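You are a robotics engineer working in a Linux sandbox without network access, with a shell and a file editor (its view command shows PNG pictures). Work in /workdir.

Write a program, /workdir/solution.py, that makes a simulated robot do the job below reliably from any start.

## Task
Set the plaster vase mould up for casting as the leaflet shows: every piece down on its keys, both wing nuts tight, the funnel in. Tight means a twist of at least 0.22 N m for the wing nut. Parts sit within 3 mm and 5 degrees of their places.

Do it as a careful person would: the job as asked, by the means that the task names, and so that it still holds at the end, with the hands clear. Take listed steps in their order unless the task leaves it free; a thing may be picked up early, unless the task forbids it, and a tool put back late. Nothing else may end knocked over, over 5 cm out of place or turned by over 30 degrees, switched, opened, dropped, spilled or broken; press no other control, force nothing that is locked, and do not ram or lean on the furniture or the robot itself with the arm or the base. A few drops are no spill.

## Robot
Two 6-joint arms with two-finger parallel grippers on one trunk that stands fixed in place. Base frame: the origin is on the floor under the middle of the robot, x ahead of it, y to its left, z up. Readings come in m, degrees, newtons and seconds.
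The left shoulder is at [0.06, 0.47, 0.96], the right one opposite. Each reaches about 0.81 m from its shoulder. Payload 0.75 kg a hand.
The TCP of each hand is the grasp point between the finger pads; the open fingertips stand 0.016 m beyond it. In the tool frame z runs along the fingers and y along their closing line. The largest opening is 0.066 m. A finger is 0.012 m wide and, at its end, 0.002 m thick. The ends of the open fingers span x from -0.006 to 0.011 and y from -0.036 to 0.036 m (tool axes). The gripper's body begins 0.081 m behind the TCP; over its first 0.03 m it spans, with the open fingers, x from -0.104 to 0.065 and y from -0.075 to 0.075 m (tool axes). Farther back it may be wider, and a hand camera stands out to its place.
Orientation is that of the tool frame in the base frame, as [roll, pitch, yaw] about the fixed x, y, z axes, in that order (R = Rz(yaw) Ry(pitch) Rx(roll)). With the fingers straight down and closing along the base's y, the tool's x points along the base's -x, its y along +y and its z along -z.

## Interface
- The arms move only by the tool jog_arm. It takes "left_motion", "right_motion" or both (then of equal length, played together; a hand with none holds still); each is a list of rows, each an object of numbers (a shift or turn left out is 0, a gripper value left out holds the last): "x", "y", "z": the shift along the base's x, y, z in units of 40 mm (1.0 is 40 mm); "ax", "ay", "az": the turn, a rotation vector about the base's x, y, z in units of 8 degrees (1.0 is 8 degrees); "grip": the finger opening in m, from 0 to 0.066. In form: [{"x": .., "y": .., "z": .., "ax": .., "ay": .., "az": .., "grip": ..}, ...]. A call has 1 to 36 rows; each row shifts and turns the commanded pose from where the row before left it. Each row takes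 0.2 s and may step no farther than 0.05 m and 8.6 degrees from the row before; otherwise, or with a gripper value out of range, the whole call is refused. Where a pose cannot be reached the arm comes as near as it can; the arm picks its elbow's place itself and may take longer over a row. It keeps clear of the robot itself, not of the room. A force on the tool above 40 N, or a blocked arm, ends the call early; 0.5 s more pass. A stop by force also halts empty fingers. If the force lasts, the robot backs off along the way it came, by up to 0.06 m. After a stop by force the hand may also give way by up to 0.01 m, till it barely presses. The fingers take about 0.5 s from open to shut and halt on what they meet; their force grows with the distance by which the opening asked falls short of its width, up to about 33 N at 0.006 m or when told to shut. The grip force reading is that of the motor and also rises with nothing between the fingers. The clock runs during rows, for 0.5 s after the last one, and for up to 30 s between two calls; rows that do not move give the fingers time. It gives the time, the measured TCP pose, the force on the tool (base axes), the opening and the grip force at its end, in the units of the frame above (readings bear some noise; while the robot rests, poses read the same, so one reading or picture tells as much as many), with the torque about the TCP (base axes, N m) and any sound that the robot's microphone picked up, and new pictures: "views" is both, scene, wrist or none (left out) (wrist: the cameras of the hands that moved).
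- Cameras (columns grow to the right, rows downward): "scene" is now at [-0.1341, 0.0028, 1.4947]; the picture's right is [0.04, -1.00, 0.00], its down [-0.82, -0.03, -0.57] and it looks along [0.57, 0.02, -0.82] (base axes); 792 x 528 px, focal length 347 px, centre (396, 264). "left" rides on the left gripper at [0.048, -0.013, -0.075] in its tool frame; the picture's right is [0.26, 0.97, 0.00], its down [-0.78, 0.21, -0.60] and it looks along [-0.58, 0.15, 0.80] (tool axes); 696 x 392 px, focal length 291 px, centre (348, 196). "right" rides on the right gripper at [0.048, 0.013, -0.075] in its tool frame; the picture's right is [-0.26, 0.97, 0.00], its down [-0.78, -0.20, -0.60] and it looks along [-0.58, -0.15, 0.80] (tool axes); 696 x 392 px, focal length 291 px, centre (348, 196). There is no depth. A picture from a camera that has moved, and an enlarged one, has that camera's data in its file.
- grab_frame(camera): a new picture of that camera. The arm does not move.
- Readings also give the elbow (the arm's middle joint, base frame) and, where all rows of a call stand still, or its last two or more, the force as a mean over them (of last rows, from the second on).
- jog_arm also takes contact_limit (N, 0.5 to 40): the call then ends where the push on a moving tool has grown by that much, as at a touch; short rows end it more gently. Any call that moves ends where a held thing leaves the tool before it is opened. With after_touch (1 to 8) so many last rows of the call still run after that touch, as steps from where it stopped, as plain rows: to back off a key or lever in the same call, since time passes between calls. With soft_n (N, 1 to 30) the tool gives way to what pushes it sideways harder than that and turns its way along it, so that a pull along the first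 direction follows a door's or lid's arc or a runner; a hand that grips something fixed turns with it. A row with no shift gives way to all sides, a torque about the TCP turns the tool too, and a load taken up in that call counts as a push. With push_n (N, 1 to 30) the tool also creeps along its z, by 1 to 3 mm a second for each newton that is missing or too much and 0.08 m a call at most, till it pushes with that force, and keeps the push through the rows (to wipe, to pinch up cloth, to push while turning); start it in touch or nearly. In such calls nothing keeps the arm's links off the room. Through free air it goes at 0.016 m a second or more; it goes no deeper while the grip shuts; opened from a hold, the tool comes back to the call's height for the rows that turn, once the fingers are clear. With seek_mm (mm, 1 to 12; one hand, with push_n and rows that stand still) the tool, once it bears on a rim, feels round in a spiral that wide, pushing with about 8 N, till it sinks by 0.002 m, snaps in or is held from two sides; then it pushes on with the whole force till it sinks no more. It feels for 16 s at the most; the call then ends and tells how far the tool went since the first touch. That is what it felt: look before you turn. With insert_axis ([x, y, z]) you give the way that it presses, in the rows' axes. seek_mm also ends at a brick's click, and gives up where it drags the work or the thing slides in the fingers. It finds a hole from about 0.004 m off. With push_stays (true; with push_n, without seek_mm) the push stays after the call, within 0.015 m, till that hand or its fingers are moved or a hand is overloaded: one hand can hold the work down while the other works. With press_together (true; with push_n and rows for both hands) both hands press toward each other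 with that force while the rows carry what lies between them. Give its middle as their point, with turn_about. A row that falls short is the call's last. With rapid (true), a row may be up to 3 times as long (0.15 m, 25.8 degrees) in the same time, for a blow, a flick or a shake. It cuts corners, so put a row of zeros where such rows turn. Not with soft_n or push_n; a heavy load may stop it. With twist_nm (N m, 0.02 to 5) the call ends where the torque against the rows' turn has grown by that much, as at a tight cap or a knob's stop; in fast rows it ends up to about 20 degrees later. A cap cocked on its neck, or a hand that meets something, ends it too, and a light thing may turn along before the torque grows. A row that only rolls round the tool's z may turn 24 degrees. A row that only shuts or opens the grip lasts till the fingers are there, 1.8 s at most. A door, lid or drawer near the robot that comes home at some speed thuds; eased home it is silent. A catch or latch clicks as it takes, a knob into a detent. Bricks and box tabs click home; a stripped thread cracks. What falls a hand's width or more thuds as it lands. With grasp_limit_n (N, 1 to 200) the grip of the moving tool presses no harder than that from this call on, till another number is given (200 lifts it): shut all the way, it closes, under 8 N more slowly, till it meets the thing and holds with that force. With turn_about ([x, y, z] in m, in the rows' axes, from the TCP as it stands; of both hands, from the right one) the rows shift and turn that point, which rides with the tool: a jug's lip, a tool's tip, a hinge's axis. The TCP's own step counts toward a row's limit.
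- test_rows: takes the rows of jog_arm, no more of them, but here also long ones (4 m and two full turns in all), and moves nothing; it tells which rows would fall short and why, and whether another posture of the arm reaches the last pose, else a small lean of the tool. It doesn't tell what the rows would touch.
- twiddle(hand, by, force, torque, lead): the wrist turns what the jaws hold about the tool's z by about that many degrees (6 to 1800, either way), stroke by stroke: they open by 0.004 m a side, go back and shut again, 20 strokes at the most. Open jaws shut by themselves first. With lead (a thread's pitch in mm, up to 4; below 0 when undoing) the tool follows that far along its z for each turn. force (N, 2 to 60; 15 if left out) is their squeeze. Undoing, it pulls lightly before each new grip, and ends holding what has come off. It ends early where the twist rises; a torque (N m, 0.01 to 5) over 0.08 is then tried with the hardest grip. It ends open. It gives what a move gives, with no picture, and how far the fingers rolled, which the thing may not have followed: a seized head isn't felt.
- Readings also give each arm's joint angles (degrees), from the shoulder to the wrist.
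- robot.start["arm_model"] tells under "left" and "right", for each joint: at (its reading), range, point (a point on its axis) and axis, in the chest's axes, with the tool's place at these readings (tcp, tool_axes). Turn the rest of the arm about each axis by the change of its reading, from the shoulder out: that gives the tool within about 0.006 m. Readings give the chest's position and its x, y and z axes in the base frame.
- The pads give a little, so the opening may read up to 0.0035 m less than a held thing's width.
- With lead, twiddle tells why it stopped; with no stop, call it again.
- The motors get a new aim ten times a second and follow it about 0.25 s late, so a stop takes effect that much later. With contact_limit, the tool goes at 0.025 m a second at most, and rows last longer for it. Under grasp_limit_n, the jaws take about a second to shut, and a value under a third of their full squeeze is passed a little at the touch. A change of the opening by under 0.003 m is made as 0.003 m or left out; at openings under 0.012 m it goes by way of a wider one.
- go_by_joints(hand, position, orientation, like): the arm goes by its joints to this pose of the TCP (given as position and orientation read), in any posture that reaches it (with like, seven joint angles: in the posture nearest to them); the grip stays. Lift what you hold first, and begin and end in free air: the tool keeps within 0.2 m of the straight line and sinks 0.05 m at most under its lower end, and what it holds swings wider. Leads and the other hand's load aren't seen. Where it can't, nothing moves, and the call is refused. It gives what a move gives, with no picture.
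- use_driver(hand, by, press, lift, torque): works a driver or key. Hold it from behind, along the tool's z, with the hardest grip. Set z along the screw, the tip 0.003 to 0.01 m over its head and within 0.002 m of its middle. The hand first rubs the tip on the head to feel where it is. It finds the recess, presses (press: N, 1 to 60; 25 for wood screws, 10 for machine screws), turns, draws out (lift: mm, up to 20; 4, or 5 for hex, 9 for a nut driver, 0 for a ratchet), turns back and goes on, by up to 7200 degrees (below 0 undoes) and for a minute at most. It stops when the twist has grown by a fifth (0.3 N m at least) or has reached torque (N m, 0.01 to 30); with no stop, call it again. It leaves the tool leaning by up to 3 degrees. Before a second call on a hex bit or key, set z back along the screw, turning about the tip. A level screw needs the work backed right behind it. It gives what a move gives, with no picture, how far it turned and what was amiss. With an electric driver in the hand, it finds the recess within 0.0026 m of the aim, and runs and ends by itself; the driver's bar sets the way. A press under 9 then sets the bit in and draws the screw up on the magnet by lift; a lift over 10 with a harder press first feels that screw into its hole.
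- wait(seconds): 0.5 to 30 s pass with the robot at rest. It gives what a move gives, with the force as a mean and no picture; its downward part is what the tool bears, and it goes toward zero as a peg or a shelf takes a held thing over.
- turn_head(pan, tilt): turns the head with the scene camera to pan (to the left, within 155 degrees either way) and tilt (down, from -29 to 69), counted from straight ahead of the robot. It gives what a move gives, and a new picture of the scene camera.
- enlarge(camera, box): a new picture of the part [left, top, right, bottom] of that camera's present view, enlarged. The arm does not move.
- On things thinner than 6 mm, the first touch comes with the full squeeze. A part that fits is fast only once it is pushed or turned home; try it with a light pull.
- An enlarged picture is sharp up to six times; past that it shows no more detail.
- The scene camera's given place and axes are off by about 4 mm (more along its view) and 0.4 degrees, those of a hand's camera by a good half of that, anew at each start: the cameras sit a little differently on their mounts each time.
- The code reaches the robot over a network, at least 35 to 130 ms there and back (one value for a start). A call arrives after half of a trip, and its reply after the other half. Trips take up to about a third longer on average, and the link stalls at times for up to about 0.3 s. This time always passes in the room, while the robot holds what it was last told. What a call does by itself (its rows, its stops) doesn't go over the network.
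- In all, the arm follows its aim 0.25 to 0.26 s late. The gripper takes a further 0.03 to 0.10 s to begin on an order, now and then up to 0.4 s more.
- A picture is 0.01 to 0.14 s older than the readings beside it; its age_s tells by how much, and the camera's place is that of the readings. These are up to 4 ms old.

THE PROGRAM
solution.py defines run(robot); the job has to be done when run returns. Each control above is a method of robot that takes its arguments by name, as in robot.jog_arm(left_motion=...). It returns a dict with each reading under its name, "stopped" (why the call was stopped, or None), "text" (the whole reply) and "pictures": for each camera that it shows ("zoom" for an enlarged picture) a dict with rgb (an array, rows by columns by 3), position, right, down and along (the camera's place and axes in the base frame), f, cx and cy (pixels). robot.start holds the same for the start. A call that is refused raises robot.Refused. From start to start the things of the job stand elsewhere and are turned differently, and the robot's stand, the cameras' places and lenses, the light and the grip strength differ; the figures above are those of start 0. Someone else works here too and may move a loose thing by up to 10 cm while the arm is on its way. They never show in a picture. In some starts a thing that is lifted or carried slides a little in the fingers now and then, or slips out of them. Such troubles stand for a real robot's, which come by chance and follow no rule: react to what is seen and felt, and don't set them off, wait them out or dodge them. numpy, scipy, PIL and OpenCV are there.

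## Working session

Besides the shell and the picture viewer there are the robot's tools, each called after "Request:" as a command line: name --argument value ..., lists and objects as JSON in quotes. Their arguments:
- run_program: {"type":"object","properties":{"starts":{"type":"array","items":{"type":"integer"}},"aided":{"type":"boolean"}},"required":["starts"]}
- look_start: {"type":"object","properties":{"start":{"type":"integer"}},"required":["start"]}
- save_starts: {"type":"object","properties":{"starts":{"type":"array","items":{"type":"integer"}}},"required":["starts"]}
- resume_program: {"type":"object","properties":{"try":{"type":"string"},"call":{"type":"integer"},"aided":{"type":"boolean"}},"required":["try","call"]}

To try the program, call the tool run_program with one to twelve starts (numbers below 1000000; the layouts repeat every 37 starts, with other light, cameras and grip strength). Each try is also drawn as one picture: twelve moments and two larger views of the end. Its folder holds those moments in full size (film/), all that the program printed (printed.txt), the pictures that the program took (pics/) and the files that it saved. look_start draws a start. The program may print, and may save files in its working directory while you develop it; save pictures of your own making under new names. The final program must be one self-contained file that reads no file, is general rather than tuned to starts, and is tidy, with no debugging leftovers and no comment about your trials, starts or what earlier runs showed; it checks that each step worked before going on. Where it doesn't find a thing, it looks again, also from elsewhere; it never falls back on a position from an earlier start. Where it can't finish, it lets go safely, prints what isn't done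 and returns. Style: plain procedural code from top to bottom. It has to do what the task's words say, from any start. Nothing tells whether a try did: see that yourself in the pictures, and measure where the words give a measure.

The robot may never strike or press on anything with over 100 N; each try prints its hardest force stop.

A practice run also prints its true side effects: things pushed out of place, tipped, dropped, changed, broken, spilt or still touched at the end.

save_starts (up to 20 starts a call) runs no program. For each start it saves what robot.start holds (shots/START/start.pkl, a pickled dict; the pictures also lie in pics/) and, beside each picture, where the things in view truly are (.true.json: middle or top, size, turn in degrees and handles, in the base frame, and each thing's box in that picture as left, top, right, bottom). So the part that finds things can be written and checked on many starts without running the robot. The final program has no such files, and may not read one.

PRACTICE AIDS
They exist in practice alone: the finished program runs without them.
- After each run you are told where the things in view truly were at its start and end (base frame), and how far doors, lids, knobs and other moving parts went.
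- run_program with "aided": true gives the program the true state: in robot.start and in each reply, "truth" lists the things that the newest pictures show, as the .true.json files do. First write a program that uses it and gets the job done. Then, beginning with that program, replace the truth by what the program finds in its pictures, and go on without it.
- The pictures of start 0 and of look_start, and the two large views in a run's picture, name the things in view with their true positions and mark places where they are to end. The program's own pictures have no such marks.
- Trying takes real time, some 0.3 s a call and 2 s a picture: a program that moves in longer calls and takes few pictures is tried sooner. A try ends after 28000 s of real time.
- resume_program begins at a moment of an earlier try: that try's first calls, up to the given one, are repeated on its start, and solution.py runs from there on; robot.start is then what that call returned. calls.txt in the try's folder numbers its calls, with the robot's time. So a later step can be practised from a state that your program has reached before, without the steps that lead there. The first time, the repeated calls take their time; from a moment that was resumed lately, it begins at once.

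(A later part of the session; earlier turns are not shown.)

```bash
cd /workdir/dev; cat p3_arm.py p4_find.py
```

```text
# ---------------------------------------------------------------- the arms' kinematics

JOINTS = [0, 1, 3, 4, 5, 6]
PLAY = np.array([0.11, 0.8, 0.36, 0.14, 0.15, 0.15])  # degrees of aim that friction swallows
STILL = np.array([0.04, 0.1, 0.1, 0.1, 0.1, 0.15])  # a joint with less to turn is left to its friction
SAG = np.array([0, -0.9, -0.5, 0, 0.1, 0])  # the aim that bears the arm's weight, before any is learned
OFFSETS = np.array([1, 1, 1.5, 3, 3, 3, 5, 3, 3])  # how far the joints (degrees) and the whole arm (mm) may read wrong
STRETCHED = 22.0  # the elbow's angle with the arm all but straight
WIDE = 0.066


def read_pose(reply, hand):
    T = pose(reply[hand + "_position"])
    T[:3, :3] = Rotation.from_euler("xyz", reply[hand + "_orientation"], degrees=True).as_matrix()
    return T


def new_arm(start, hand):
    """An arm's geometry, from the robot's own model, and what is known of its state."""
    model, chest = start["arm_model"][hand], np.array(start["chest position"])
    points, read = np.array(model["point"])[JOINTS] + chest, read_pose(start, hand)
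    tool = pose(model["tcp"] + chest)
    tool[:3, :3] = Rotation.from_matrix(np.array(model["tool_axes"]).T).as_matrix()
    at, mount = np.array(model["at"])[JOINTS], inv(read) @ camera_pose(start["pictures"][hand])
    return SimpleNamespace(
        name=hand, side=1 if hand == "left" else -1, points=points, tool=tool, at=at,
        axes=np.array(model["axis"])[JOINTS], limits=np.array(model["range"])[JOINTS],
        shoulder=points[1], hand_length=size(tool[:3, 3] - points[4]),
        reach=size(points[2] - points[1]) + size(points[4] - points[2]),
        told_mount=mount, mount=None, view=make_view(start["pictures"][hand], "hand", mount), outlooks={},
        read=read, aim=read, angles=at, bias=SAG, doubt=10.0,
        offsets=np.zeros(9), spread=np.diag(OFFSETS ** 2), error=(np.zeros(3), np.zeros(3)), width=start[hand + "_width"], held=None, hold=None, parked=False, shunned=[])


def forward(arm, angles):
    """The tool's pose at these joint angles, and its shift (m) and turn for a degree of each."""
    T, axes, points = np.eye(4), [], []
    for point, axis, change in zip(arm.points, arm.axes, angles - arm.at):
        axes.append(T[:3, :3] @ axis)
        points.append(carry(T, point))
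        joint = pose(point, axis * change)
        joint[:3, 3] -= joint[:3, :3] @ point
        T = T @ joint
    T = T @ arm.tool
    return T, np.c_[np.radians(np.cross(axes, T[:3, 3] - np.array(points))), axes].T


def solve_joints(arm, goal, angles, bounded=True):
    """The joint angles for a pose. Near the end of its reach or of a joint, the tool leans and keeps its place."""
    low, high = arm.limits[:, 0] + 6, arm.limits[:, 1] - 6
    low[2], low[5], high[5] = STRETCHED, -np.inf, np.inf
    weights = np.repeat([10 / MM, 1], 3)
    for _ in range(15):
        T, J = forward(arm, angles)
        J, miss = J * weights[:, None], np.concatenate(gap(goal, T)) * weights
        step = np.linalg.lstsq(J, miss, rcond=1e-7)[0]
        if bounded and np.any((angles + step < low) | (angles + step > high)):
            step = lsq_linear(J, miss, (low - angles, high - angles), method="bvls").x
        angles = angles + step * min(1.0, 25 / (np.abs(step).max() + 1e-9))
        if np.abs(step).max() < 1e-2:
            break
    return angles


def wrist_of(arm, T):
    """From the shoulder to the wrist, for this pose of the tool."""
    return T[:3, 3] - arm.hand_length * T[:3, 2] - arm.shoulder


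def spare_reach(arm, T):
    return arm.reach - size(wrist_of(arm, T))


def posture(arm, T):
    """The elbow-up joint angles for a pose of the tool."""
    wrist = wrist_of(arm, T)
    azimuth = np.degrees(np.arctan2(wrist[1], wrist[0]))
    roll = arm.side * wrap(yaw_of(T) - 180 - azimuth)
    angles = solve_joints(arm, T, np.array([-arm.side * azimuth, 25, 85, 0, 65, roll]))
    angles[5] = wrap(angles[5])
    return angles


def upright(at, yaw, lean=0.0):
    """A pose of the tool with its fingers down; a lean takes the wrist toward the camera's side."""
    return pose(at, (0, 0, yaw)) @ pose(turn=(0, 180 - lean, 0))


def true_pose(arm):
    return nudged(arm.read, *arm.error)


def as_read(arm, T):
    return nudged(T, -arm.error[0], -arm.error[1])


def error_rates(arm, angles):
    """How the tool's error (mm, degrees) follows from the offsets of the joints and of the whole arm."""
    return np.c_[forward(arm, angles)[1] / np.repeat([MM, 1], 3)[:, None], np.eye(6)[:, :3]]


def expected_error(arm, angles):
    error = error_rates(arm, angles) @ arm.offsets
    return error[:3] * MM, error[3:]


def learn_error(arm):
    """Refines the arm's offsets by the error that has just been seen."""
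    rates, spread = error_rates(arm, arm.angles), arm.spread + np.diag((0.08 * OFFSETS) ** 2)
    gain = spread @ rates.T @ np.linalg.inv(rates @ spread @ rates.T + np.diag(np.repeat([2.0, 0.7], 3) ** 2))
    arm.offsets = arm.offsets + gain @ (np.r_[arm.error[0] / MM, arm.error[1]] - rates @ arm.offsets)
    arm.spread = spread - gain @ rates @ spread


# ---------------------------------------------------------------- moving

def note(job, reply):
    """Takes in a reply's readings."""
    job.reply = reply
    for arm in job.arms:
        arm.read, arm.width = read_pose(reply, arm.name), reply[arm.name + "_width"]
        arm.angles = solve_joints(arm, arm.read, np.array(reply[arm.name + "_joint angles"])[JOINTS], False)
    return reply


def rows_of(plans):
    """For each step of the (arm, aims) pairs, a row for each arm; long steps are split."""
    steps = []
    for gaps in zip(*([gap(b, a) for a, b in zip([arm.aim] + aims, aims)] for arm, aims in plans)):
        count = int(max(max(size(shift) / 0.045, size(turn) / 8.3) for shift, turn in gaps)) + 1
        rows = [np.r_[shift / 0.04, turn / 8] / count for shift, turn in gaps]
        steps += [[dict(zip(("x", "y", "z", "ax", "ay", "az"), row.tolist())) for row in rows] for _ in range(count)]
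    return steps


def jog(job, plans, grip=None, **options):
    """Plays the aims of (arm, aims) pairs together; tells whether all of it ran."""
    steps = rows_of(plans)
    for row in steps[0] if grip is not None else []:
        row["grip"] = float(grip)
    for first in range(0, len(steps), 36):
        motions = {arm.name + "_motion": [step[k] for step in steps[first:first + 36]]
                   for k, (arm, _) in enumerate(plans)}
        reply = note(job, job.robot.jog_arm(views="none", **motions, **options))
        ran = not reply["stopped"] and "out of reach" not in reply["text"]
        if reply.get("sound"): dbg("SOUND", reply["sound"], reply["time_s"])  # DBG
        for arm, aims in plans:
            arm.aim, arm.doubt, arm.parked = (aims[-1], arm.doubt, False) if ran else (arm.read, 10.0, False)
        if not ran:
            dbg("STOPPED", reply["time_s"], reply["stopped"], [l for l in reply["text"].split("\n") if "reach" in l])  # DBG
            return False
    return True


def set_grip(job, arms, opening, **options):
    jog(job, [(arm, [arm.aim] * 3) for arm in arms], opening, **options)


def led_aims(arm, path):
    """Aims for a path of joint angles that lead each joint by its play, in the way it turns."""
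    aims, turned, way = [], arm.angles, np.zeros(6)
    for angles in path:
        moves = np.abs(angles - turned) > STILL
        way, turned = np.where(moves, np.sign(angles - turned), way), np.where(moves, angles, turned)
        aims.append(forward(arm, angles + arm.bias + way * PLAY)[0])
    return aims


def follow(job, paths, free=True, **options):
    """Moves (arm, joint path) pairs together. In free air a share of the miss at the end is learned,
    the larger the farther the arm has come."""
    for arm, path in paths:
        arm.doubt += 0.15 + (size(gap(forward(arm, path[-1])[0], arm.read)[0]) / 0.025) ** 2
    before = [arm.angles for arm, _ in paths]  # DBG
    ran = jog(job, [(arm, led_aims(arm, path + path[-1:])) for arm, path in paths], **options)
    for (arm, path), b in zip(paths, before): open("moves.txt", "a").write(f"{job.reply['time_s']} {arm.name[0]} {int(free)} n{len(path)} want {(path[-1] - b).round(2)} miss {(path[-1] - arm.angles).round(2)} bias {arm.bias.round(2)} d {arm.doubt:.1f} mm {(gap(arm.read, forward(arm, path[-1])[0])[0] / MM).round(1)}\n")  # DBG
    if ran and free:
        for arm, path in paths:
            miss = path[-1] - arm.angles
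            arm.doubt = arm.doubt / (arm.doubt + 1)
            arm.bias = arm.bias + arm.doubt * miss * min(1.0, 2.5 / (np.abs(miss).max() + 1e-9))
    return ran


def eased(count):
    """Shares of a way, from rest to rest, that take no step longer than one in count."""
    steps = np.minimum(np.minimum(np.arange(1, count + 3), np.arange(count + 2, 0, -1)), 3)
    return np.cumsum(steps) / steps.sum()


def straight(arm, angles, goal, step=0.012):
    """The joint path from these angles along a straight line to a pose, as the arm reads it."""
    start, path = forward(arm, angles)[0], []
    shift, turn = gap(goal, start)
    for share in eased(int(max(size(shift) / step, size(turn) / 3)) + 1):
        angles = solve_joints(arm, nudged(start, share * shift, share * turn), angles)
        path.append(angles)
    return path


def swept(arm, angles, goal):
    """The joint path on which all joints turn evenly from these angles to those."""
    shares = np.linspace(0, 1, 6)[:, None]
    stations = [forward(arm, between)[0] for between in angles + shares * (goal - angles)]
    gaps = [gap(b, a) for a, b in zip(stations, stations[1:])]
    count = int(5 * max(max(size(shift) / 0.03, size(turn) / 6.5) for shift, turn in gaps)) + 1
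    return list(angles + eased(count)[:, None] * (goal - angles))


def shift_by(job, arm, shift, step=0.012, **options):
    return follow(job, [(arm, straight(arm, arm.angles, nudged(arm.read, shift), step))], **options)


def glide(job, arm, goal, step=0.012, **options):
    """Moves the tool along a straight line to a true pose."""
    return follow(job, [(arm, straight(arm, arm.angles, as_read(arm, goal), step))], **options)


def miss_of(arm, goal, points):
    """How far the worst of these points of the tool is off; its height counts less."""
    off = carry(goal, points) - carry(true_pose(arm), points)
    return max(np.linalg.norm(off[:, :2], axis=1).max(), 0.7 * np.abs(off[:, 2]).max())


def settle(job, arm, goal, points, slack):
    """Corrects the tool till these points of it are within the slack of a true pose."""
    for attempt in range(8):
        dbg("   settle", round(miss_of(arm, goal, points) / MM, 1), *((g * k).round(1) for g, k in zip(gap(goal, true_pose(arm)), (1000, 1))))  # DBG
        if miss_of(arm, goal, points) < slack * max(1, attempt / 4):
            break
        if not glide(job, arm, goal):
            return False
    return miss_of(arm, goal, points) < 2.5 * slack


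# ---------------------------------------------------------------- finding things

LEVEL = (6, 6, 0.002, 0.002, 0.002, 6)  # the slack of a thing that stands on a level top
TIPPED = (6, 6, 4, 12, 12, 8)  # and of one that may have tipped over the board's edge
SIDES = [(0, 90, 0), (0, -90, 0), (90, 0, 0), (-90, 0, 0)]
FALLS = {"funnel": [(0, 67.1, 0)], "blue": SIDES + [(0, 180, 0)], "pink": SIDES + [(0, -172.5, 0)]}
UPRIGHT = np.eye(4)


def kind_of(name):
    return name.rstrip("12")


def lying(name):
    """The poses in which a part that has fallen over may lie at the origin."""
    rests = []
    for turn in FALLS.get(kind_of(name), []):
        points = carry(pose(turn=turn), FORMS[name]["skin"])
        rests.append(pose(-np.r_[(points.min(axis=0) + points.max(axis=0))[:2] / 2, points[:, 2].min()], turn))
    return rests


def overhead(view, poses, centre, extent, cell):
    """A patch of the table as the same camera would show it if it looked straight down."""
    camera = poses[view["rig"]] @ view["mount"]
    down = pose(camera[:3, 3])
    down[:3, :3] = np.array([-Y, -X, -Z]).T
    columns, rows = np.meshgrid(np.arange(int(extent[1] / cell)), np.arange(int(extent[0] / cell)))
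    corner = np.array(centre) + np.array(extent) / 2
    points = np.dstack([corner[0] - cell * rows, corner[1] - cell * columns, 0 * rows + BOARD])
    coarse = cell * view["f"] / size(np.r_[centre, BOARD] - camera[:3, 3])
    rgb = sample(cv2.GaussianBlur(view["rgb"], (0, 0), 0.4 * coarse), project(view, camera, points)[0])
    return {"rig": view["rig"], "mount": inv(poses[view["rig"]]) @ down, "maps": edge_maps(rgb), "rgb": rgb,
            "f": (camera[2, 3] - BOARD) / cell, "centre": (corner - camera[:2, 3])[::-1] / cell,
            "middle": np.array(centre), "cell": cell}


def guesses_by_edges(patch, poses, name, rest, count):
    """The best (score, pose) guesses for a thing that rests in a given way anywhere in an overhead patch."""
    form, (rows, columns) = FORMS[name], patch["rgb"].shape[:2]
    floor, level = TABLE if name == "board" else BOARD, np.abs(rest[2, :3]) @ form["dims"]
    maps = np.array([cv2.GaussianBlur(m, (0, 0), 1.0) for m in patch["maps"]])
    step = np.degrees(3 * patch["cell"] / (form["dims"][0] / 2))
    yaws = np.linspace(0, form["period"], int(form["period"] / step) + 2)[:-1]
    low, high, scores = (-(columns // 2), -(rows // 2)), (columns // 2, rows // 2), []
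    for yaw in yaws:
        trial = {patch["rig"]: poses[patch["rig"]], name: flat(*patch["middle"], floor, yaw) @ rest}
        own, pixels, normals, _ = visible_edges(patch, trial, name, FORMS)
        high_up = np.flatnonzero(np.abs(carry(rest, own)[:, 2] - level) < 0.021)
        few = high_up[np.linspace(0, len(high_up) - 1, min(len(high_up), 90)).astype(int)]
        scores.append(votes(maps, pixels[few], normals[few], low, high))
    height = (poses[patch["rig"]] @ patch["mount"])[2, 3] - floor - level
    return [(value, flat(*(patch["middle"] - (np.array([v, u]) + low[::-1]) * height / patch["f"]), floor,
                         yaws[np.argmax([score[v, u] for score in scores])] + flip) @ rest)
            for value, u, v in peaks(np.max(scores, axis=0), count, 5) for flip in (0, 180)[:1 + toppled(rest)]]


def guesses_by_tint(patch, poses, name, rest, count):
    """(Score, pose) guesses for a thing that rests in a given way where an overhead patch has most of its tint."""
    tint = cv2.GaussianBlur(patch["rgb"] @ np.float32(FORMS[name]["tint"]), (0, 0), 0.015 / patch["cell"])
    eye = (poses[patch["rig"]] @ patch["mount"])[:3, 3]
    return [(value, flat(*eye[:2] - ((u, v) - patch["centre"])[::-1] * (eye[2] - BOARD - level) / patch["f"], BOARD, yaw)
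             @ rest) for value, u, v in peaks(tint, 3, int(0.05 / patch["cell"]))
            for level in (0.02, 0.026, 0.032) for yaw in np.arange(0, 360, 1080 / count)]


def corners_of(name, T):
    return carry(T, FORMS[name]["corners"])


def floor_of(name, T):
    return carry(T, FORMS[name]["skin"])[:, 2].min()


def footprint(name, T, margin=0.0):
    middle, sides, yaw = cv2.minAreaRect(np.float32(corners_of(name, T)[:, :2] / MM))
    return middle, tuple(np.array(sides) + 2 * margin / MM), yaw


def overlap(one, two):
    return cv2.rotatedRectangleIntersection(one, two)[0] != cv2.INTERSECT_NONE


def over_board(board, point, margin=0.0):
    return bool(np.all(np.abs(carry(inv(board), point)[:2]) < FORMS["board"]["dims"][:2] / 2 - margin))


def tint_fits(view, poses, name):
    form, camera = FORMS[name], poses[view["rig"]] @ view["mount"]
    colour = sample(view["rgb"], project(view, camera, carry(poses[name], form["face"]))[0][None])[0].mean(axis=0)
    return colour @ form["tint"] >= 0.5 * size(colour - colour.mean()) * size(form["tint"])


def enough(name, T=UPRIGHT):
    """The share of a thing's edges that a picture has to bear out."""
    return 0.58 if name == "funnel" else 0.84 if toppled(T) else 0.78 if tilt_of(T) > 3 else 0.72


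def on_mould(poses, name):
    return name in PARTS and name in poses and floor_of(name, poses[name]) > BOARD + 0.008


def placed(poses, name, T):
    """The poses with this thing at T; the base takes along what is on it."""
    if name != "base" or name not in poses:
        return poses | {name: T}
    T = T @ flat(0, 0, 0, 180 * (abs(wrap(yaw_of(T) - yaw_of(poses[name]))) > 90))
    return poses | {part: T @ inv(poses[name]) @ poses[part] for part in PARTS if on_mould(poses, part)} | {name: T}


def sunk_to_table(view, poses, name):
    """A thing's pose, moved along the line of sight till the thing rests on the table."""
    ray = carry(poses[name], FORMS[name]["dims"] * Z / 2) - (poses[view["rig"]] @ view["mount"])[:3, 3]
    return nudged(poses[name], ray * (TABLE - floor_of(name, poses[name])) / ray[2])


def or_tipped(view, poses, forms, name, share):
    """A part's share and pose; or those of the part tipped over the board's edge, if a view bears that out better."""
    level = poses[name]
    if name not in PARTS or toppled(level) or not 0.35 < share < 0.88 or over_board(poses["board"], level[:3, 3], 0.025):
        return share, level
    best, T = lock_thing(view, poses, forms, name, TIPPED, TIPPED)
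    if best < share + 0.08 or toppled(T) or over_board(poses["board"], T[:3, 3], 0.008):
        return share, level
    sunk = sunk_to_table(view, poses | {name: T}, name)
    other, trial = lock_on([(view, name)], poses | {name: sunk}, forms, {name: (sunk, LEVEL)}, name, LEVEL, 0)
    return (other, trial[name]) if other > best - 0.06 else (best, T) if near(T, sunk, 0.008) else (share, level)


def check_guess(view, poses, name, guess):
    """Fits a thing from a guess; gives the share of its edges that the view bears out, and its pose.
    The share is None where the view shows too little of the place."""
    trial, eye = placed(poses, name, guess), (poses[view["rig"]] @ view["mount"])[:3, 3]
    (share, count), = fit([(view, name)], trial, FORMS, {name: (trial[name], LEVEL)}, (2.5, 1.5, 0.9, 0.6))
    middle = carry(trial[name], FORMS[name]["dims"] * Z / 2)
    if name != "board" and abs(floor_of(name, guess) - BOARD) < 0.004 and not over_board(poses["board"], middle, -0.002):
        return check_guess(view, poses, name, sunk_to_table(view, trial, name))
    if count < 0.3 * len(outline(FORMS[name], carry(inv(guess), eye))[0]):
        return None, guess
    share, trial[name] = or_tipped(view, trial, FORMS, name, share)
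    return share * (1 if tint_fits(view, trial, name) else 0.7), trial[name]


def leaflet_frame(board):
    """The middle of the board's far edge, with x pointing away; the leaflet stands behind it."""
    return flat(*board[:2, 3], TABLE, wrap(yaw_of(board) + 90, 180)) @ pose((FORMS["board"]["dims"][1] / 2, 0, 0))


def search(patches, poses, name, rest=UPRIGHT):
    """Looks in (view, patch) pairs for a thing that rests in a given way, where nothing else is known to be.
    Gives the best share of its edges that is borne out, and the pose."""
    guess, count = guesses_by_edges, 16 if kind_of(name) == "nut" else 6
    if name == "funnel" and toppled(rest):
        guess, count = guesses_by_tint, 72
    guesses = [(value, T, view) for view, patch in patches for value, T in guess(patch, poses, name, rest, count)]
    taken = [footprint(other, poses[other], -0.007) for other in ["base"] + PARTS
             if other in poses and other != name and not on_mould(poses, other)]
    checks = []
    for _, T, view in sorted(guesses, key=lambda guess: -guess[0]):
        behind = carry(inv(leaflet_frame(poses["board"])), T[:3, 3]) if "board" in poses else np.zeros(3)
        if (behind[0] < 0.06 or abs(behind[1]) > 0.3) and len(checks) < count and \
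                not any(overlap(footprint(name, T, -0.005), place) for place in taken):
            checks.append(check_guess(view, poses, name, T))
    share, T = max(checks, key=lambda check: check[0] or 0.0, default=(None, None))
    dbg("  search", name, share and round(share, 2), T is not None and (T[:3, 3].round(3), round(yaw_of(T))))  # DBG
    return (share, T) if share else (0.0, rest)


def find_missing(poses, missing, looks):
    """Searches (view, middle of a patch) pairs for the missing things; gives those that it doesn't find."""
    patches, left = {}, []
    for name in missing:
        cell = 0.001 if name.startswith("nut") else 0.0018
        if cell not in patches:
            patches[cell] = [(view, overhead(view, poses, middle, (0.5, 0.5), cell)) for view, middle in looks]
        share, T = search(patches[cell], poses, name)
        if share < enough(name) + 0.13:
            fallen = [search(patches[cell], poses, name, rest) for rest in lying(name)]
            share, T = max([(share, T)] + fallen, key=lambda found: found[0] - 0.08 * toppled(found[1]))
        if share > enough(name, T):
            poses.update(placed(poses, name, T))
        else:
            left.append(name)
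    return left
```

```bash
cd /workdir/dev; cat p5_plan.py
```

```text
# ---------------------------------------------------------------- planning
# A hold is the tool's pose in the frame of the thing it grips; a way is (cost, arm, hold).

SEATS = {"foot": (0, 14), "blue": (28, 32), "pink": (28, 68), "top": (0, 104), "bar": (0, 120),
         "nut": (ROD_X, 132), "funnel": (0, 108)}
GRIPS = {  # the pinch's height, its offsets along the thing, the hand's yaws, and a cost
    "foot": [(11, range(-40, 41, 10), (0, 180), 0)], "top": [(10, range(-40, 41, 10), (0, 180), 0)],
    "blue": [(25, (-10, 0, 10), (0, 180), 0)], "pink": [(25, (-10, 0, 10), (0, 180), 0)],
    "bar": [(8.5, range(-40, 41, 20), (0, 180), 0)], "funnel": [(47, [0], range(0, 360, 30), 0)],
    "nut": [(7.5, [0], (0, 180), 0), (7.5, [0], (20, 200, -20, 160), 1), (14, [0], (90, 270), 1)]}
FERRY_GRIPS = GRIPS | {kind: GRIPS[kind] + [(23, (-21, 21), (90, 270), 4)] for kind in ("blue", "pink")}
FERRY_GRIPS["nut"] = GRIPS["nut"] + [(17, [0], (90, 270), 3)]
FALLEN_GRIPS = {kind: [(18, [0], (0, 180), 0), (18, (-22, 22), (90, 270), 1)] for kind in ("blue", "pink")}
FALLEN_GRIPS["funnel"] = [(47, [0], (0, 180), 0)]
ROOMY, TIGHT = 0.005, 0.002  # the margins of a plan, and of one for which there is no such room
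PINCH = pose((0.0035, 0, 0.013))
FERRY_COST = {"funnel": 3}  # it topples easily


def near(one, two, distance):
    return size(one[:3, 3] - two[:3, 3]) < distance


def seat_of(poses, name):
    """Where a part belongs. Of two like parts the left one takes the left seat, if both are free."""
    x, z = SEATS[kind_of(name)]
    if name == "funnel" and on_mould(poses, "top") and on_mould(poses, "bar"):
        return flat(*(poses["top"][:2, 3] + poses["bar"][:2, 3]) / 2, poses["base"][2, 3] + z * MM)
    seats = [poses["base"] @ flat(0, 0, 0, yaw) @ pose((x * MM, 0, z * MM)) for yaw in (0, 180)]
    twins = [poses[other] for other in poses if other != name and kind_of(other) == kind_of(name)]
    for seat, other in (seats, seats[::-1]):
        if near(poses[name], seat, 0.03) or any(near(twin, other, 0.03) for twin in twins):
            return seat
    leftmost = all(poses[name][1, 3] >= twin[1, 3] for twin in twins)
    return (max if leftmost else min)(seats, key=lambda seat: seat[1, 3])


def foresee(poses, base, name):
    """The poses as they will be when this part's turn comes."""
    poses = poses | {"base": base}
    return poses | {other: seat_of(poses, other) for other in PARTS[:PARTS.index(name)] if other in poses}


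def obstacles(poses, floor, skip=None):
    """What a hand has to keep off: points of the things above a floor, the floor, and the leaflet.
    The room under the bar's ends and the funnel's rim can't be reached from above, so it counts as taken;
    the funnel topples at a touch, so it counts as larger than it is."""
    points = np.vstack([carry(raised(T, -drop), FORMS[name]["skin"] * ((1.25, 1.25, 1.1) if name == "funnel" else 1))
                        for name, T in poses.items() if name in FORMS and name != skip
                        for drop in {"bar": (0, 0.04, 0.08), "funnel": (0, 0.025)}.get(name, [0])])
    return SimpleNamespace(points=points[points[:, 2] > floor + 0.003], floor=floor,
                           leaflet=inv(leaflet_frame(poses["board"])))


def loaded(opening, name, hold):
    """The bodies of the gripper and of the thing that it holds, in the tool frame."""
    hand, thing = gripper(opening), FORMS[name]
    return {"solids": hand["solids"] + [planes @ hold for planes in thing["solids"]],
            "corners": np.vstack([hand["corners"], carry(inv(hold), thing["corners"])])}


def clearance(arm, T, body, room):
    """How far a hand and its forearm keep from the things, the leaflet and the robot's deck,
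    and how far from the floor."""
    own, forearm, corners = carry(inv(T), room.points), wrist_of(arm, T), carry(T, body["corners"])
    gaps = [(planes[:, :3] @ own.T + planes[:, 3:]).max(axis=0).min(initial=1) for planes in body["solids"]]
    along = np.clip((room.points - arm.shoulder) @ forearm / (forearm @ forearm), 0, 1)
    gaps.append(np.linalg.norm(room.points - arm.shoulder - np.outer(along, forearm), axis=1).min(initial=1) - 0.04)
    x, y, z = carry(room.leaflet, corners).T
    gaps.append(np.maximum(0.02 + 0.56 * np.maximum(z, 0.08) - x, np.abs(y) - 0.3).min())
    gaps.append(np.maximum(corners[:, 0] - 0.19, corners[:, 2] - 0.84).min())
    return min(gaps), corners[:, 2].min() - room.floor


def width_at(name, hold):
    return float(np.ptp(carry(inv(hold), FORMS[name]["corners"])[:, 1]))


def opening_for(name, hold):
    return min(WIDE, round(width_at(name, hold) + 0.018, 3))


def strain(arm, T, opening, room, margin):
    """The cost of a pose of the tool; infinite if it can't be taken with that margin."""
    spare = min(spare_reach(arm, T), spare_reach(arm, raised(T, 0.03)))
    if spare < 2 * margin - 0.004 or T[2, 2] > 30 * (0.005 - margin) - 0.55:
        return np.inf
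    free, height = clearance(arm, T, gripper(opening), room)
    if free < margin or height < margin - 0.0045:
        return np.inf
    angles = posture(arm, T)
    if np.any(np.abs(angles - arm.limits.mean(axis=1)) > np.ptp(arm.limits, axis=1) / 2 - 2000 * margin) \
            or angles[4] < 3000 * margin:
        return np.inf
    return (max(0, 0.02 - spare) / 0.005 + max(0, 0.014 - free) / 0.003 + max(0, 0.006 - free) / 0.001
            + (angles[5] / 150) ** 4)


def workable(poses, name, T, ways, margin=ROOMY):
    """Those of the ways that can be taken with the thing at T, with their strain added, best first."""
    room = obstacles(poses | {name: T}, floor_of(name, T), name if name != "base" else None)
    rated = [(cost + strain(arm, T @ hold, opening_for(name, hold), room, margin), arm, hold)
             for cost, arm, hold in ways]
    return sorted((way for way in rated if way[0] < np.inf), key=lambda way: way[0])


def all_ways(arms, name, grips=GRIPS, most_lean=40):
    """The ways to grip a part; those that have failed before cost more."""
    ways = []
    for height, offsets, yaws, cost in grips[kind_of(name)]:
        for x, yaw, lean, arm in itertools.product(offsets, yaws, range(-most_lean, most_lean + 1, 10), arms):
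            hold = flat(0, 0, height * MM, yaw) @ upright((x * MM, 0, 0), 0, lean) @ inv(PINCH)
            failures = sum(part == name and np.allclose(hold, other) for part, other in arm.shunned)
            ways.append((cost + (lean / 20) ** 2 + (x / 25) ** 2 + failures, arm, hold))
    return ways


def mould_in_view(arm, poses, seat, tool):
    """How many edge samples of the mould a hand's camera shows past the fingers, as they hold a nut over its seat."""
    key = tuple((inv(seat) @ tool)[:3].round(2).flat)
    if key not in arm.outlooks:
        names, forms = [name for name in ["base"] + PARTS[:7] if name in poses], FORMS | {"hand": gripper(0.017)}
        scene = {name: poses[name] for name in names} | {"hand": raised(tool, 0.02)}
        arm.outlooks[key] = sum(len(visible_edges(arm.view, scene, name, forms)[0]) for name in names)
    return arm.outlooks[key]


def seating_plans(arms, poses, name, margin=ROOMY):
    """All (way, seat) by which the part could be set on its seat, whatever its present place.
    A nut is set on by the hand's camera alone, so that has to show enough of the mould."""
    step, ways = 30 if kind_of(name) == "nut" else max(FORMS[name]["period"], 60), all_ways(arms, name)
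    seats = [seat_of(poses, name) @ flat(0, 0, 0, yaw) for yaw in range(0, 360, step)]
    plans = []
    for seat in seats:
        for cost, arm, hold in workable(poses, name, seat, ways, margin):
            blind = max(0.0, 1 - mould_in_view(arm, poses, seats[0], seat @ hold) / 600) if kind_of(name) == "nut" else 0.0
            if blind < 0.58 or margin == TIGHT:
                plans.append(((cost + 6 * blind ** 2, arm, hold), seat))
    return plans


def best_plan(poses, name, T, plans, margin=ROOMY):
    """The cheapest of the (way, goal) plans by which the part can be picked up at T, or None."""
    best = {}
    for way, goal in sorted(plans, key=lambda plan: -plan[0][0]):
        best[way[1].name, id(way[2])] = way, goal
    ways = workable(poses, name, T, [way for way, _ in best.values()], margin)
    return (ways[0], best[ways[0][1].name, id(ways[0][2])][1]) if ways else None


def on_board(poses, name, T):
    """How far the thing's corners keep inside the board's edges."""
    corners = carry(inv(poses["board"]) @ T, FORMS[name]["corners"])
    return (FORMS["board"]["dims"][:2] / 2 - np.abs(corners[:, :2])).min()


def ring_place(poses):
    return tuple(carry(poses["board"], (0.2, 0, 0))[:2] / MM), (30, 30), 0


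def lane(poses, target):
    """The footprints that the base sweeps on its way to the target."""
    shift, turn = gap(target, poses["base"])
    return [footprint("base", nudged(poses["base"], share * shift, share * turn), 0.012)
            for share in np.linspace(0, 1, 5)]


def in_lane(name, T, places):
    return any(overlap(footprint(name, T), place) for place in places)


def free_spots(poses, name):
    """(Cost, pose) of the spots on the board where a part has room."""
    taken = [footprint(other, T) for other, T in poses.items() if other in FORMS and other not in (name, "board")]
    taken.append(ring_place(poses))
    spots, yaws = [], range(0, 360, 90 if name == "funnel" else 45)
    for x, y, yaw in itertools.product(np.arange(-0.36, 0.37, 0.02), np.arange(-0.14, 0.15, 0.02), yaws):
        T = poses["board"] @ flat(x, y, BOARD - TABLE, yaw)
        inside = on_board(poses, name, T)
        if inside > 0.005 and not near(T, poses[name], 0.02):
            crowded = [any(overlap(footprint(name, T, margin), place) for place in taken) for margin in (0.012, 0.03)]
            if not crowded[0]:
                spots.append((0.2 * size(T[:3, 3] - poses[name][:3, 3]) + 0.04 * crowded[1] + 0.02 * (inside < 0.015), T))
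    return spots


def ferry_plan(arms, poses, name, ways, target, places):
    """A (way, goal) that takes a part to a free spot, off the given places, from which it can be seated
    with the base at its target; or else to one from which the other hand can take it on."""
    future = foresee(poses, target, name)
    plans, spots = seating_plans(arms, future, name), free_spots(poses, name)
    setters = [arm for arm in arms if any(way[1] is arm for way, _ in plans)]
    takers = [arm for arm in setters if not any(way[1] is arm for way in ways)]
    for direct in (True, False):
        hands, found = setters if direct else takers, []
        ranked = [(cost + max(0.54, min(size(T[:2, 3] - arm.shoulder[:2]) for arm in hands)), T) for cost, T in spots
                  if hands and min(size(T[:2, 3] - way[1].shoulder[:2]) for way in ways) < 0.68
                  and not (direct and in_lane(name, T, places))]
        for rank, T in sorted(ranked, key=lambda spot: spot[0])[:500]:
            onward = workable(poses, name, T, ways[:24])
            then = onward and (best_plan(future, name, T, plans) if direct
                               else workable(poses, name, T, all_ways(takers, name)))
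            if then:
                found.append((rank + 0.02 * (onward[0][0] + then[0][0]), onward[0], T))
            if len(found) == 24:
                break
        if found:
            return min(found, key=lambda plan: plan[0])[1:]
    return None


def righting_plan(arms, poses, name):
    """A (part, way, goal) that stands a fallen part on a free spot, or else lays it so that it can be stood up next."""
    ways = all_ways(arms, name, FALLEN_GRIPS, 180)
    firsts, lasts = workable(poses, name, poses[name], ways), [way for way in ways if way[2][2, 2] < -0.6]
    spots = sorted(free_spots(poses, name), key=lambda spot: spot[0])
    for rest in [UPRIGHT] + lying(name):
        fitting, plans = [way for way in firsts if (rest @ way[2])[2, 2] < -0.55], []
        for _, spot in spots[:1200] if fitting else []:
            onward = workable(poses, name, spot @ rest, fitting)
            then = onward and (onward if rest is UPRIGHT else workable(poses, name, spot @ rest, lasts))
            if then:
                plans.append((onward[0][0] + then[0][0], name, onward[0], spot @ rest))
            if len(plans) == 24:
                break
        if plans:
            return min(plans, key=lambda plan: plan[0])[1:]
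    return None


def clearing_plan(arms, poses, name, target, margin):
    """A (part, way, goal) that ferries this part, or else a neighbour that is in the hand's way."""
    loose = [part for part in PARTS if part in poses and (part == name or not on_mould(poses, part))]
    for part in sorted(loose, key=lambda part: size(poses[part][:3, 3] - poses[name][:3, 3]))[:4]:
        places, without = lane(poses, target), {other: T for other, T in poses.items() if other != part}
        if part != name:
            places.append(footprint(name, poses[name], 0.08))
            before, after = (workable(scene, name, poses[name], all_ways(arms, name, FERRY_GRIPS, 50), margin)
                             for scene in (poses, without))
            if len(after) == len(before):
                continue
        ways = workable(poses, part, poses[part], all_ways(arms, part, FERRY_GRIPS, 50), margin)
        plan = ways and ferry_plan(arms, poses, part, ways, target, places)
        if plan:
            return part, *plan
    return None


def hooks(arms, poses, name):
    """For a top that lies too far off for any hold: the ways to set shut fingers into its hole, best first."""
    T = poses[name]
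    if name != "top" or min(size(T[:2, 3] - arm.shoulder[:2]) for arm in arms) < 0.59:
        return []
    ways = [((lean / 20) ** 2, arm, upright((0, 0, 0.012), yaw, lean) @ inv(PINCH))
            for arm, yaw, lean in itertools.product(arms, range(0, 360, 20), range(-35, 36, 5))]
    return workable(poses, name, T, ways)


def base_margin(arms, poses, T):
    """The reach to spare, with the fingers straight down, over the rods of a base at T; and, leaning a little,
    over the seats of the halves."""
    halves = [poses[name][1, 3] for name in PARTS[1:5] if name in poses] or [0.0]
    setter = arms[0] if np.mean(halves) >= 0 else arms[1]
    rods = [max(spare_reach(arm, upright(point, 0)) for arm in arms) - 0.014
            for point in carry(T, box((-ROD_X, ROD_X), [0], [165]) * MM)]
    seats = [spare_reach(setter, upright(point, 0)) + 0.025 for point in carry(T, box((-28, 28), [0], [130]) * MM)]
    return min(rods + seats)


def seating_cost(arms, poses, target, name):
    """What it costs to seat a part from where it is, with the base at a target; None if it can't be done."""
    future = foresee(poses, target, name)
    plan = best_plan(future, name, poses[name], seating_plans(arms, future, name))
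    return plan and plan[0][0]


def base_target(arms, poses):
    """The place on the board where the arms can work on the base and least has to be ferried for it."""
    now, options, parts = poses["base"], [], [name for name in PARTS if name in poses]
    for x, y, turn in itertools.product(np.arange(0.28, 0.5, 0.01), np.arange(-0.14, 0.15, 0.01), range(-90, 91, 10)):
        T = flat(x, y, BOARD, yaw_of(now) + turn)
        inside = on_board(poses, "base", T)
        if inside > -0.03:
            cost = 400 * max(0, 0.012 - base_margin(arms, poses, T)) + 200 * max(0, 0.003 - inside)
            options.append((cost + 5 * size(T[:3, 3] - now[:3, 3]) + abs(turn) / 30, T))
    rated, shortlist = [], []
    for cost, T in sorted(options, key=lambda option: option[0])[:400]:
        places = lane(poses, T)
        blockers = [name for name in parts if in_lane(name, poses[name], places)]
        cost += 100 * any(overlap(ring_place(poses), place) for place in places)
        rated.append((cost + sum(FERRY_COST.get(name, 1) for name in blockers), T, blockers))
    for cost, T, blockers in sorted(rated, key=lambda option: option[0]):
        if len(shortlist) < 5 and not any(near(T, other, 0.025) and size(gap(T, other)[1]) < 15 for _, other in shortlist):
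            costs = {name: seating_cost(arms, poses, T, name) for name in parts if name not in blockers}
            cost += sum(1.5 * FERRY_COST.get(name, 1) if c is None else 0.15 * c for name, c in costs.items())
            shortlist.append((cost, T))
    return min(shortlist, key=lambda option: option[0])[1]


def rod_plan(arms, poses, target):
    """A way for each arm to grip a rod, and a goal toward the target that both can draw the base to."""
    shift, turn = gap(target, poses["base"])
    for along, round_ in ((1, 1), (1, 0.5), (0.5, 0.5), (1, 0.25), (0.5, 0.25), (0.25, 0.25), (1, 0), (0.5, 0), (0, 0.15)):
        goal, pairs = nudged(poses["base"], along * shift, round_ * turn), []
        if max(size(along * shift) / 0.008, size(round_ * turn) / 4) < 1 or along != round_ and \
                any(in_lane(name, poses[name], lane(poses, goal)) for name in PARTS if name in poses):
            continue
        for end in (1, -1):
            choices = []
            for arm in arms:
                holds = [upright((end * arm.side * ROD_X * MM, 0, 0.07), yaw, lean) @ pose((-0.003, 0, -0.004))
                         for yaw in range(0, 360, 15) for lean in (35, 45, 55)]
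                ways = [(5 * hold[2, 2] + 5, arm, hold) for hold in holds]
                choices.append(workable(poses, "base", goal, workable(poses, "base", poses["base"], ways)))
            pairs += [(left, right) for left, right in itertools.product(*choices)
                      if all(size(carry(left[2] - right[2], -back * Z)) > 0.2 for back in (0.1, 0.2))]
        if pairs:
            return min(pairs, key=lambda pair: pair[0][0] + pair[1][0]), goal
    return None


def to_clear(arms, poses, target):
    """The parts that lie in the base's way, and the others that could not be seated from where they are."""
    parts, places = [name for name in PARTS if name in poses], lane(poses, target)
    blockers = [name for name in parts if target is not poses["base"] and in_lane(name, poses[name], places)]
    return blockers, (name for name in parts if name not in blockers and seating_cost(arms, poses, target, name) is None)
```

```bash
cd /workdir/dev; cat p6_look.py
```

```text
# ---------------------------------------------------------------- looking

HAND_SLACK, KNOWN = (8, 8, 5, 5, 5, 5), (2, 2, 0.3, 0.2, 0.2, 1)
KEYED, PERCHED, THREADED = (2, 2, 0.05, 0.05, 0.05, 2), (2, 2, 1, 2, 2, 3), (0.5, 0.5, 3, 1, 1, 10)
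HAND_REACH, ASTRAY = (8, 8, 6, 4, 4, 4), (12, 12, 12, 8, 8, 12)
FINE = (1.5, 1.0, 0.6, 0.4, 0.25)
def keep_sight(job, kind, arm, *args):  # DBG
    import pickle  # DBG
    if hasattr(job.robot, "calls"): pickle.dump((kind, job.poses, arm, args), open(f"s{SHOWN[0] + 1:03d}_{job.robot.calls}.pkl", "wb"))  # DBG


def scene_view(job, points):
    """An enlarged picture of these points from the head."""
    pixels = project(job.whole, job.poses["head"], points)[0]
    middle, span = (pixels.min(axis=0) + pixels.max(axis=0)) / 2, np.ptp(pixels, axis=0)
    frame = np.array(job.whole["rgb"].shape[1::-1])
    reach = frame / 2 * np.clip((span / frame).max(), 1 / 6, 1)
    middle = np.clip(middle, reach, frame - reach)
    reply = job.robot.enlarge(camera="scene", box=np.r_[middle - reach, middle + reach].astype(int).tolist())
    return make_view(reply["pictures"]["zoom"], "head", np.eye(4))


def wrist_picture(job, arm):
    picture = job.robot.grab_frame(camera=arm.name)["pictures"][arm.name]
    arm.read = camera_pose(picture) @ inv(arm.told_mount)
    arm.angles = solve_joints(arm, arm.read, arm.angles, False)
    return picture


def mean_share(support):
    shares, counts = np.array(support).reshape(-1, 2).T
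    return float(shares @ counts / (counts.sum() + 10))


def borne_out(links, support, mover):
    """The share of edges that the pictures bear out, in those links that change as the mover moves."""
    views = {}
    for (view, name), entry in zip(links, support):
        if (view["rig"] == mover) != (name == mover):
            views.setdefault(id(view), []).append(entry)
    counts = [sum(count for _, count in entries) for entries in views.values()]
    return mean_share([(np.dot(*np.transpose(entries)) / max(count, 1), min(count, 200))
                       for entries, count in zip(views.values(), counts)])


def lock_on(links, poses, forms, free, mover, reach, sure=1.0, spreads=(1.8, 1.1, 0.7, 0.45)):
    """Fits from where the mover is thought to be and, unless that gives a sure share, from the places within
    its reach that the views suggest. Gives the best share of edges borne out, and the poses that go with it."""
    def fitted(start):
        trial = poses | {mover: start}
        return borne_out(links, fit(links, trial, forms, free, spreads), mover), trial

    results = [fitted(poses[mover])]
    if results[0][0] < sure:
        results += map(fitted, likely_places(links, poses, forms, mover, reach))
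    return max(results, key=lambda result: result[0])


def lock_thing(view, poses, forms, name, slack, reach, sure=0.85):
    """Locks on to one thing in a view, trying a nut at all its turns; gives the share and the thing's pose."""
    results = []
    for yaw in (0, 30, -30, 60, -60, 90) if kind_of(name) == "nut" else [0]:
        guess = poses[name] @ flat(0, 0, 0, yaw)
        share, trial = lock_on([(view, name)], poses | {name: guess}, forms, {name: (guess, slack)}, name, reach, sure)
        results.append((share, trial[name]))
        if share > sure:
            break
    return max(results, key=lambda result: result[0])


def find_mount(job, arm):
    """Finds where a hand's camera really sits, from the fingers' edges at two openings."""
    poses, forms, links = {"camera": arm.told_mount}, {}, []
    for opening in (0.025, WIDE):
        set_grip(job, [arm], opening)
        poses[opening], forms[opening] = np.eye(4), gripper(arm.width) | {"solids": []}
        links.insert(0, (make_view(wrist_picture(job, arm), "camera", np.eye(4)), opening))
    free = {"camera": (arm.told_mount, (2.5, 2.5, 2.5, 0.2, 0.2, 0.2))}
    share, poses = lock_on(links, poses, forms, free, "camera", (3, 3, 2, 0.2, 0.2, 0.2), 1, (1.5, 1.0, 0.6, 0.35, 0.2))
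    dbg("mount", arm.name, round(share, 2), *((g * k).round(2) for g, k in zip(gap(poses["camera"], arm.told_mount), (1000, 1))))  # DBG
    show(links[0][0], poses, [WIDE], forms, "mount")  # DBG
    arm.mount = poses["camera"] if share > 0.5 else arm.told_mount


def holding(arm):
    return bool(arm.held) and arm.width > max(0.004, width_at(arm.held, arm.hold) - 0.014)


def check_hold(arm, picture):
    """Finds how the held thing sits in the fingers, where it may have slid, swung or spun; tells whether it is there."""
    name = arm.held
    links, forms = [(make_view(picture, "hand", arm.mount), name)], {"hand": gripper(arm.width), name: FORMS[name]}
    spins = (0, 11, -11, 22, -22) if kind_of(name) == "nut" else [0]
    results = []
    for swing, spin in itertools.product((0, 20, -20), spins):
        guess = PINCH @ pose(turn=(0, swing, 0)) @ inv(arm.hold @ PINCH) @ flat(0, 0, 0, spin)
        results.append(lock_on(links, {"hand": np.eye(4), name: guess}, forms, {name: (guess, (4, 1, 4, 1.5, 6, 1.5))},
                               name, (6, 0.7, 6, 1, 8, 1), 0.85, (1.5, 0.9, 0.5, 0.3)))
        if max(share for share, _ in results) > (0.7 if spin == spins[-1] else 0.84):
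            break
    share, poses = max(results, key=lambda result: result[0])
    dbg("   hold", round(share, 2), *((g * k).round(1) for g, k in zip(gap(poses[name], inv(arm.hold)), (1000, 1))))  # DBG
    if share > 0.45:
        arm.hold = inv(poses[name])
    return share > 0.45


def neighbours(job, T):
    return [name for name in FORMS if name in job.poses and (name == "board" or near(job.poses[name], T, 0.25))]


def mould_anchors(job):
    return ["base"] + [name for name in PARTS if name in job.done]


def take_error(arm, tool, share, telling):
    """Keeps how far the tool truly is from where it reads, if the pictures leave no doubt."""
    error = gap(tool, arm.read)
    dbg("   sight", round(share, 2), (error[0] / MM).round(1), error[1].round(1), "off", ((error[0] - arm.error[0]) / MM).round(1), (error[1] - arm.error[1]).round(1), "L" * int(telling))  # DBG
    sound = share > 0.6 and size(error[0]) < 0.035 and size(error[1]) < 14
    if sound:
        arm.error = error
        if telling:
            learn_error(arm)
    return sound


def take_pose(job, name, T):
    """Keeps a thing's pose as seen; that corrects a nut's count of turns, as it may have slipped in the fingers."""
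    if on_rod(job.poses, name):
        job.turned[name] += wrap(yaw_of(job.poses[name]) - yaw_of(T), 180)
    job.poses[name] = T


def sight_thing(job, arm, name, again):
    """Finds where the empty hand truly is, and the thing that it is to grip; tells whether it could."""
    keep_sight(job, "thing", arm, name, again)  # DBG
    view = make_view(wrist_picture(job, arm), "hand", arm.mount)
    poses, forms = job.poses | {"hand": true_pose(arm)}, FORMS | {"hand": gripper(arm.width)}
    mounted = on_mould(poses, name)
    others = mould_anchors(job) if mounted else neighbours(job, poses["hand"])
    names = [name] + [other for other in others if other != name]
    links, free = [(view, other) for other in names], {"hand": (poses["hand"], HAND_SLACK)}
    _, poses = lock_on(links, poses, forms, free, "hand", HAND_REACH, 0.8 if again else 1)
    slack = THREADED if on_rod(poses, name) else KEYED if name in job.done else PERCHED if mounted else LEVEL
    share, poses[name] = lock_thing(view, poses, forms, name, slack, slack)
    if not again:
        poses[name] = or_tipped(view, poses, forms, name, share)[1]
    free |= {other: (poses[other], KNOWN if other != name else slack) for other in names}
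    support = fit(links, poses, forms, free, FINE)
    dbg("   thing", *((g * k).round(1) for g, k in zip(gap(poses[name], job.poses[name]), (1000, 1))), ' '.join(f"{n}:{s:.2f}/{c}" for (v, n), (s, c) in zip(links, support) if c))  # DBG
    show(view, poses, names, forms, "sight")  # DBG
    share = mean_share(support[:1] if again or support[0][1] > 40 else support)
    jumped = again and not mounted and size(gap(poses[name], job.poses[name])[1]) > 7
    if jumped or not take_error(arm, poses["hand"], share, not again and mean_share(support) > 0.75):
        return False
    take_pose(job, name, poses[name])
    return True


def sight_load(job, arm, anchors, again):
    """Finds where the hand and its load truly are, against the anchors if there are any; tells whether it could."""
    keep_sight(job, "load", arm, anchors, again)  # DBG
    picture, name = wrist_picture(job, arm), arm.held
    if not (holding(arm) and check_hold(arm, picture)):
        return False
    fingers = [planes @ inv(arm.hold) for planes in gripper(arm.width)["solids"]]
    forms = FORMS | {name: FORMS[name] | {"solids": FORMS[name]["solids"] + fingers}}
    poses = job.poses | {name: true_pose(arm) @ inv(arm.hold)}
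    view = make_view(picture, name, arm.hold @ arm.mount)
    head = scene_view(job, np.vstack([corners_of(other, poses[other]) for other in anchors[:1] + [name]]))
    others = [other for other in neighbours(job, poses[name]) if other not in anchors + [name]]
    main = [(head, name)] + list(itertools.product((view, head), anchors))
    links = main + [(view, other) for other in others]
    free = {name: (poses[name], HAND_SLACK)}
    if anchors:
        free["head"] = poses["head"], (1.5, 1.5, 1.5, 0.1, 0.1, 0.1)
    _, poses = lock_on(links, poses, forms, free, name, HAND_REACH, 0.8 if again else 1)
    support = fit(links, poses, forms, free | {other: (poses[other], KNOWN) for other in others}, FINE)
    dbg("   load", ' '.join(f"{'H' if v is head else ''}{n}:{s:.2f}/{c}" for (v, n), (s, c) in zip(links, support) if c and (v is view or n == name)))  # DBG
    show(view, poses, anchors + others + [name], forms, "sight", head)  # DBG
    share = borne_out(links, support, name)
    return take_error(arm, poses[name] @ arm.hold, share, not again and share > 0.75)


def is_seated(poses, name):
    if name not in poses:
        return False
    off = inv(seat_of(poses, name)) @ poses[name]
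    yaw = wrap(yaw_of(off), 1 if kind_of(name) == "nut" else FORMS[name]["period"])
    return size(off[:2, 3]) < 0.003 and -0.004 < off[2, 3] < 0.0025 and tilt_of(off) < 3 and abs(yaw) < 3


def on_rod(poses, name):
    """Whether this is a nut that has gone down over its rod."""
    if kind_of(name) != "nut" or name not in poses:
        return False
    off = poses[name][:3, 3] - seat_of(poses, name)[:3, 3]
    return size(off[:2]) < 0.005 and -0.005 < off[2] < 0.013


def check_mould(job):
    """Measures the parts on the base in a close picture; forgets those that aren't there."""
    view, poses = scene_view(job, corners_of("base", job.poses["base"])), dict(job.poses)
    firm = [name for name in PARTS if name in job.done and kind_of(name) != "nut"]
    links, free = [(view, name) for name in ["base"] + firm], {"head": (poses["head"], (4, 4, 4, 0.4, 0.4, 0.4))}
    fit(links, poses, FORMS, free)
    support = fit(links, poses, FORMS, free | {name: (poses[name], KEYED) for name in firm}, FINE)
    firm = [name for name, (share, count) in zip(firm, support[1:]) if share > 0.5 or count < 20]
    dbg("  firm", ' '.join(f"{n}:{s:.2f}{(gap(poses[n], seat_of(poses, n))[0][:2] / MM).round(1)}" for (_, n), (s, c) in list(zip(links, support))[1:] if s < 0.7 or n in ("top", "bar")))  # DBG
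    for name in [name for name in PARTS if on_mould(poses, name)]:
        if name not in firm:
            slack = THREADED if on_rod(poses, name) else PERCHED
            results = [lock_thing(view, poses, FORMS, name, slack, np.maximum(slack, 3))]
            for drop in (0, 0.015, 0.03) if results[0][0] < 0.7 else []:
                results.append(lock_thing(view, poses | {name: raised(poses[name], -drop)}, FORMS, name, ASTRAY, ASTRAY))
            share, poses[name] = max(results, key=lambda result: result[0] + 0.12 * (result is results[0]))
            dbg("  mould", name, round(share, 2), len(results), *((g * k).round(1) for g, k in zip(gap(poses[name], seat_of(poses, name)), (1000, 1))))  # DBG
            if share < 0.5:
                del poses[name], job.poses[name]
            if not on_rod(poses, name):
                job.done, job.tight = job.done - {name}, job.tight - {name}
        if name in poses:
            take_pose(job, name, poses[name])
    show(view, poses, ["base"] + [name for name in PARTS if on_mould(poses, name)], FORMS, "mould")  # DBG


def survey(job):
    """Finds all things anew with the head's camera, first where they were, then anywhere; gives the missing ones."""
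    poses, first, missing = job.poses, "base" not in job.poses, ["base"]
    tiles = {y: scene_view(job, box((0.25, 0.72), (y - 0.25, y + 0.25), [BOARD])) for y in (0.28, 0, -0.28)}
    looks, parts = [(tile, (0.48, y)) for y, tile in tiles.items()], sorted(PARTS, key=lambda n: -FORMS[n]["dims"][1])
    for name in [name for name in ["base"] + parts if name in poses and not on_mould(poses, name)]:
        share, T = check_guess(tiles[min(tiles, key=lambda y: abs(y - poses[name][1, 3]))], poses, name, poses[name])
        if share is None or share > enough(name, T):
            poses.update(placed(poses, name, T))
            missing = [other for other in missing if other != name]
        elif name != "base":
            del poses[name]
        if share is not None and share <= enough(name, T): dbg("  gone", name, round(share, 2))  # DBG
    missing = find_missing(poses, missing, looks)
    if not missing and any(on_mould(poses, name) for name in PARTS):
        check_mould(job)
    missing += find_missing(poses, [name for name in parts if name not in poses], looks)
    if first:
        names = [name for name in poses if name in FORMS]
        free = {name: (poses[name], (10, 10, 0.1, 0.05, 0.05, 6)) for name in names}
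        free["head"] = poses["head"], (3, 3, 8, 0.4, 0.4, 0.2)
        fit(list(itertools.product(tiles.values(), names)), poses, FORMS, free, (1.5, 1.0, 0.6, 0.4, 0.3))
    return missing


def search_by_hand(job, arm, missing):
    """Looks for the missing things with a hand's camera, from where it is; gives those that it doesn't find."""
    view = make_view(wrist_picture(job, arm), "hand", arm.mount)
    poses, forms = job.poses | {"hand": true_pose(arm)}, FORMS | {"hand": gripper(arm.width)}
    links = [(view, name) for name in FORMS if name in poses and name not in missing]
    share, poses = lock_on(links, poses, forms, {"hand": (poses["hand"], HAND_SLACK)}, "hand", HAND_REACH, 1, (4, 2.5, 1.5, 1))
    show(view, poses, [name for _, name in links], forms, "search")  # DBG
    if take_error(arm, poses["hand"], share, False):
        camera = poses["hand"] @ arm.mount
        middle = camera[:2, 3] + camera[:2, 2] * (BOARD - camera[2, 3]) / camera[2, 2]
        missing = find_missing(poses, missing, [(view, middle)])
        job.poses.update({name: poses[name] for name in FORMS if name in poses})
    return missing
```

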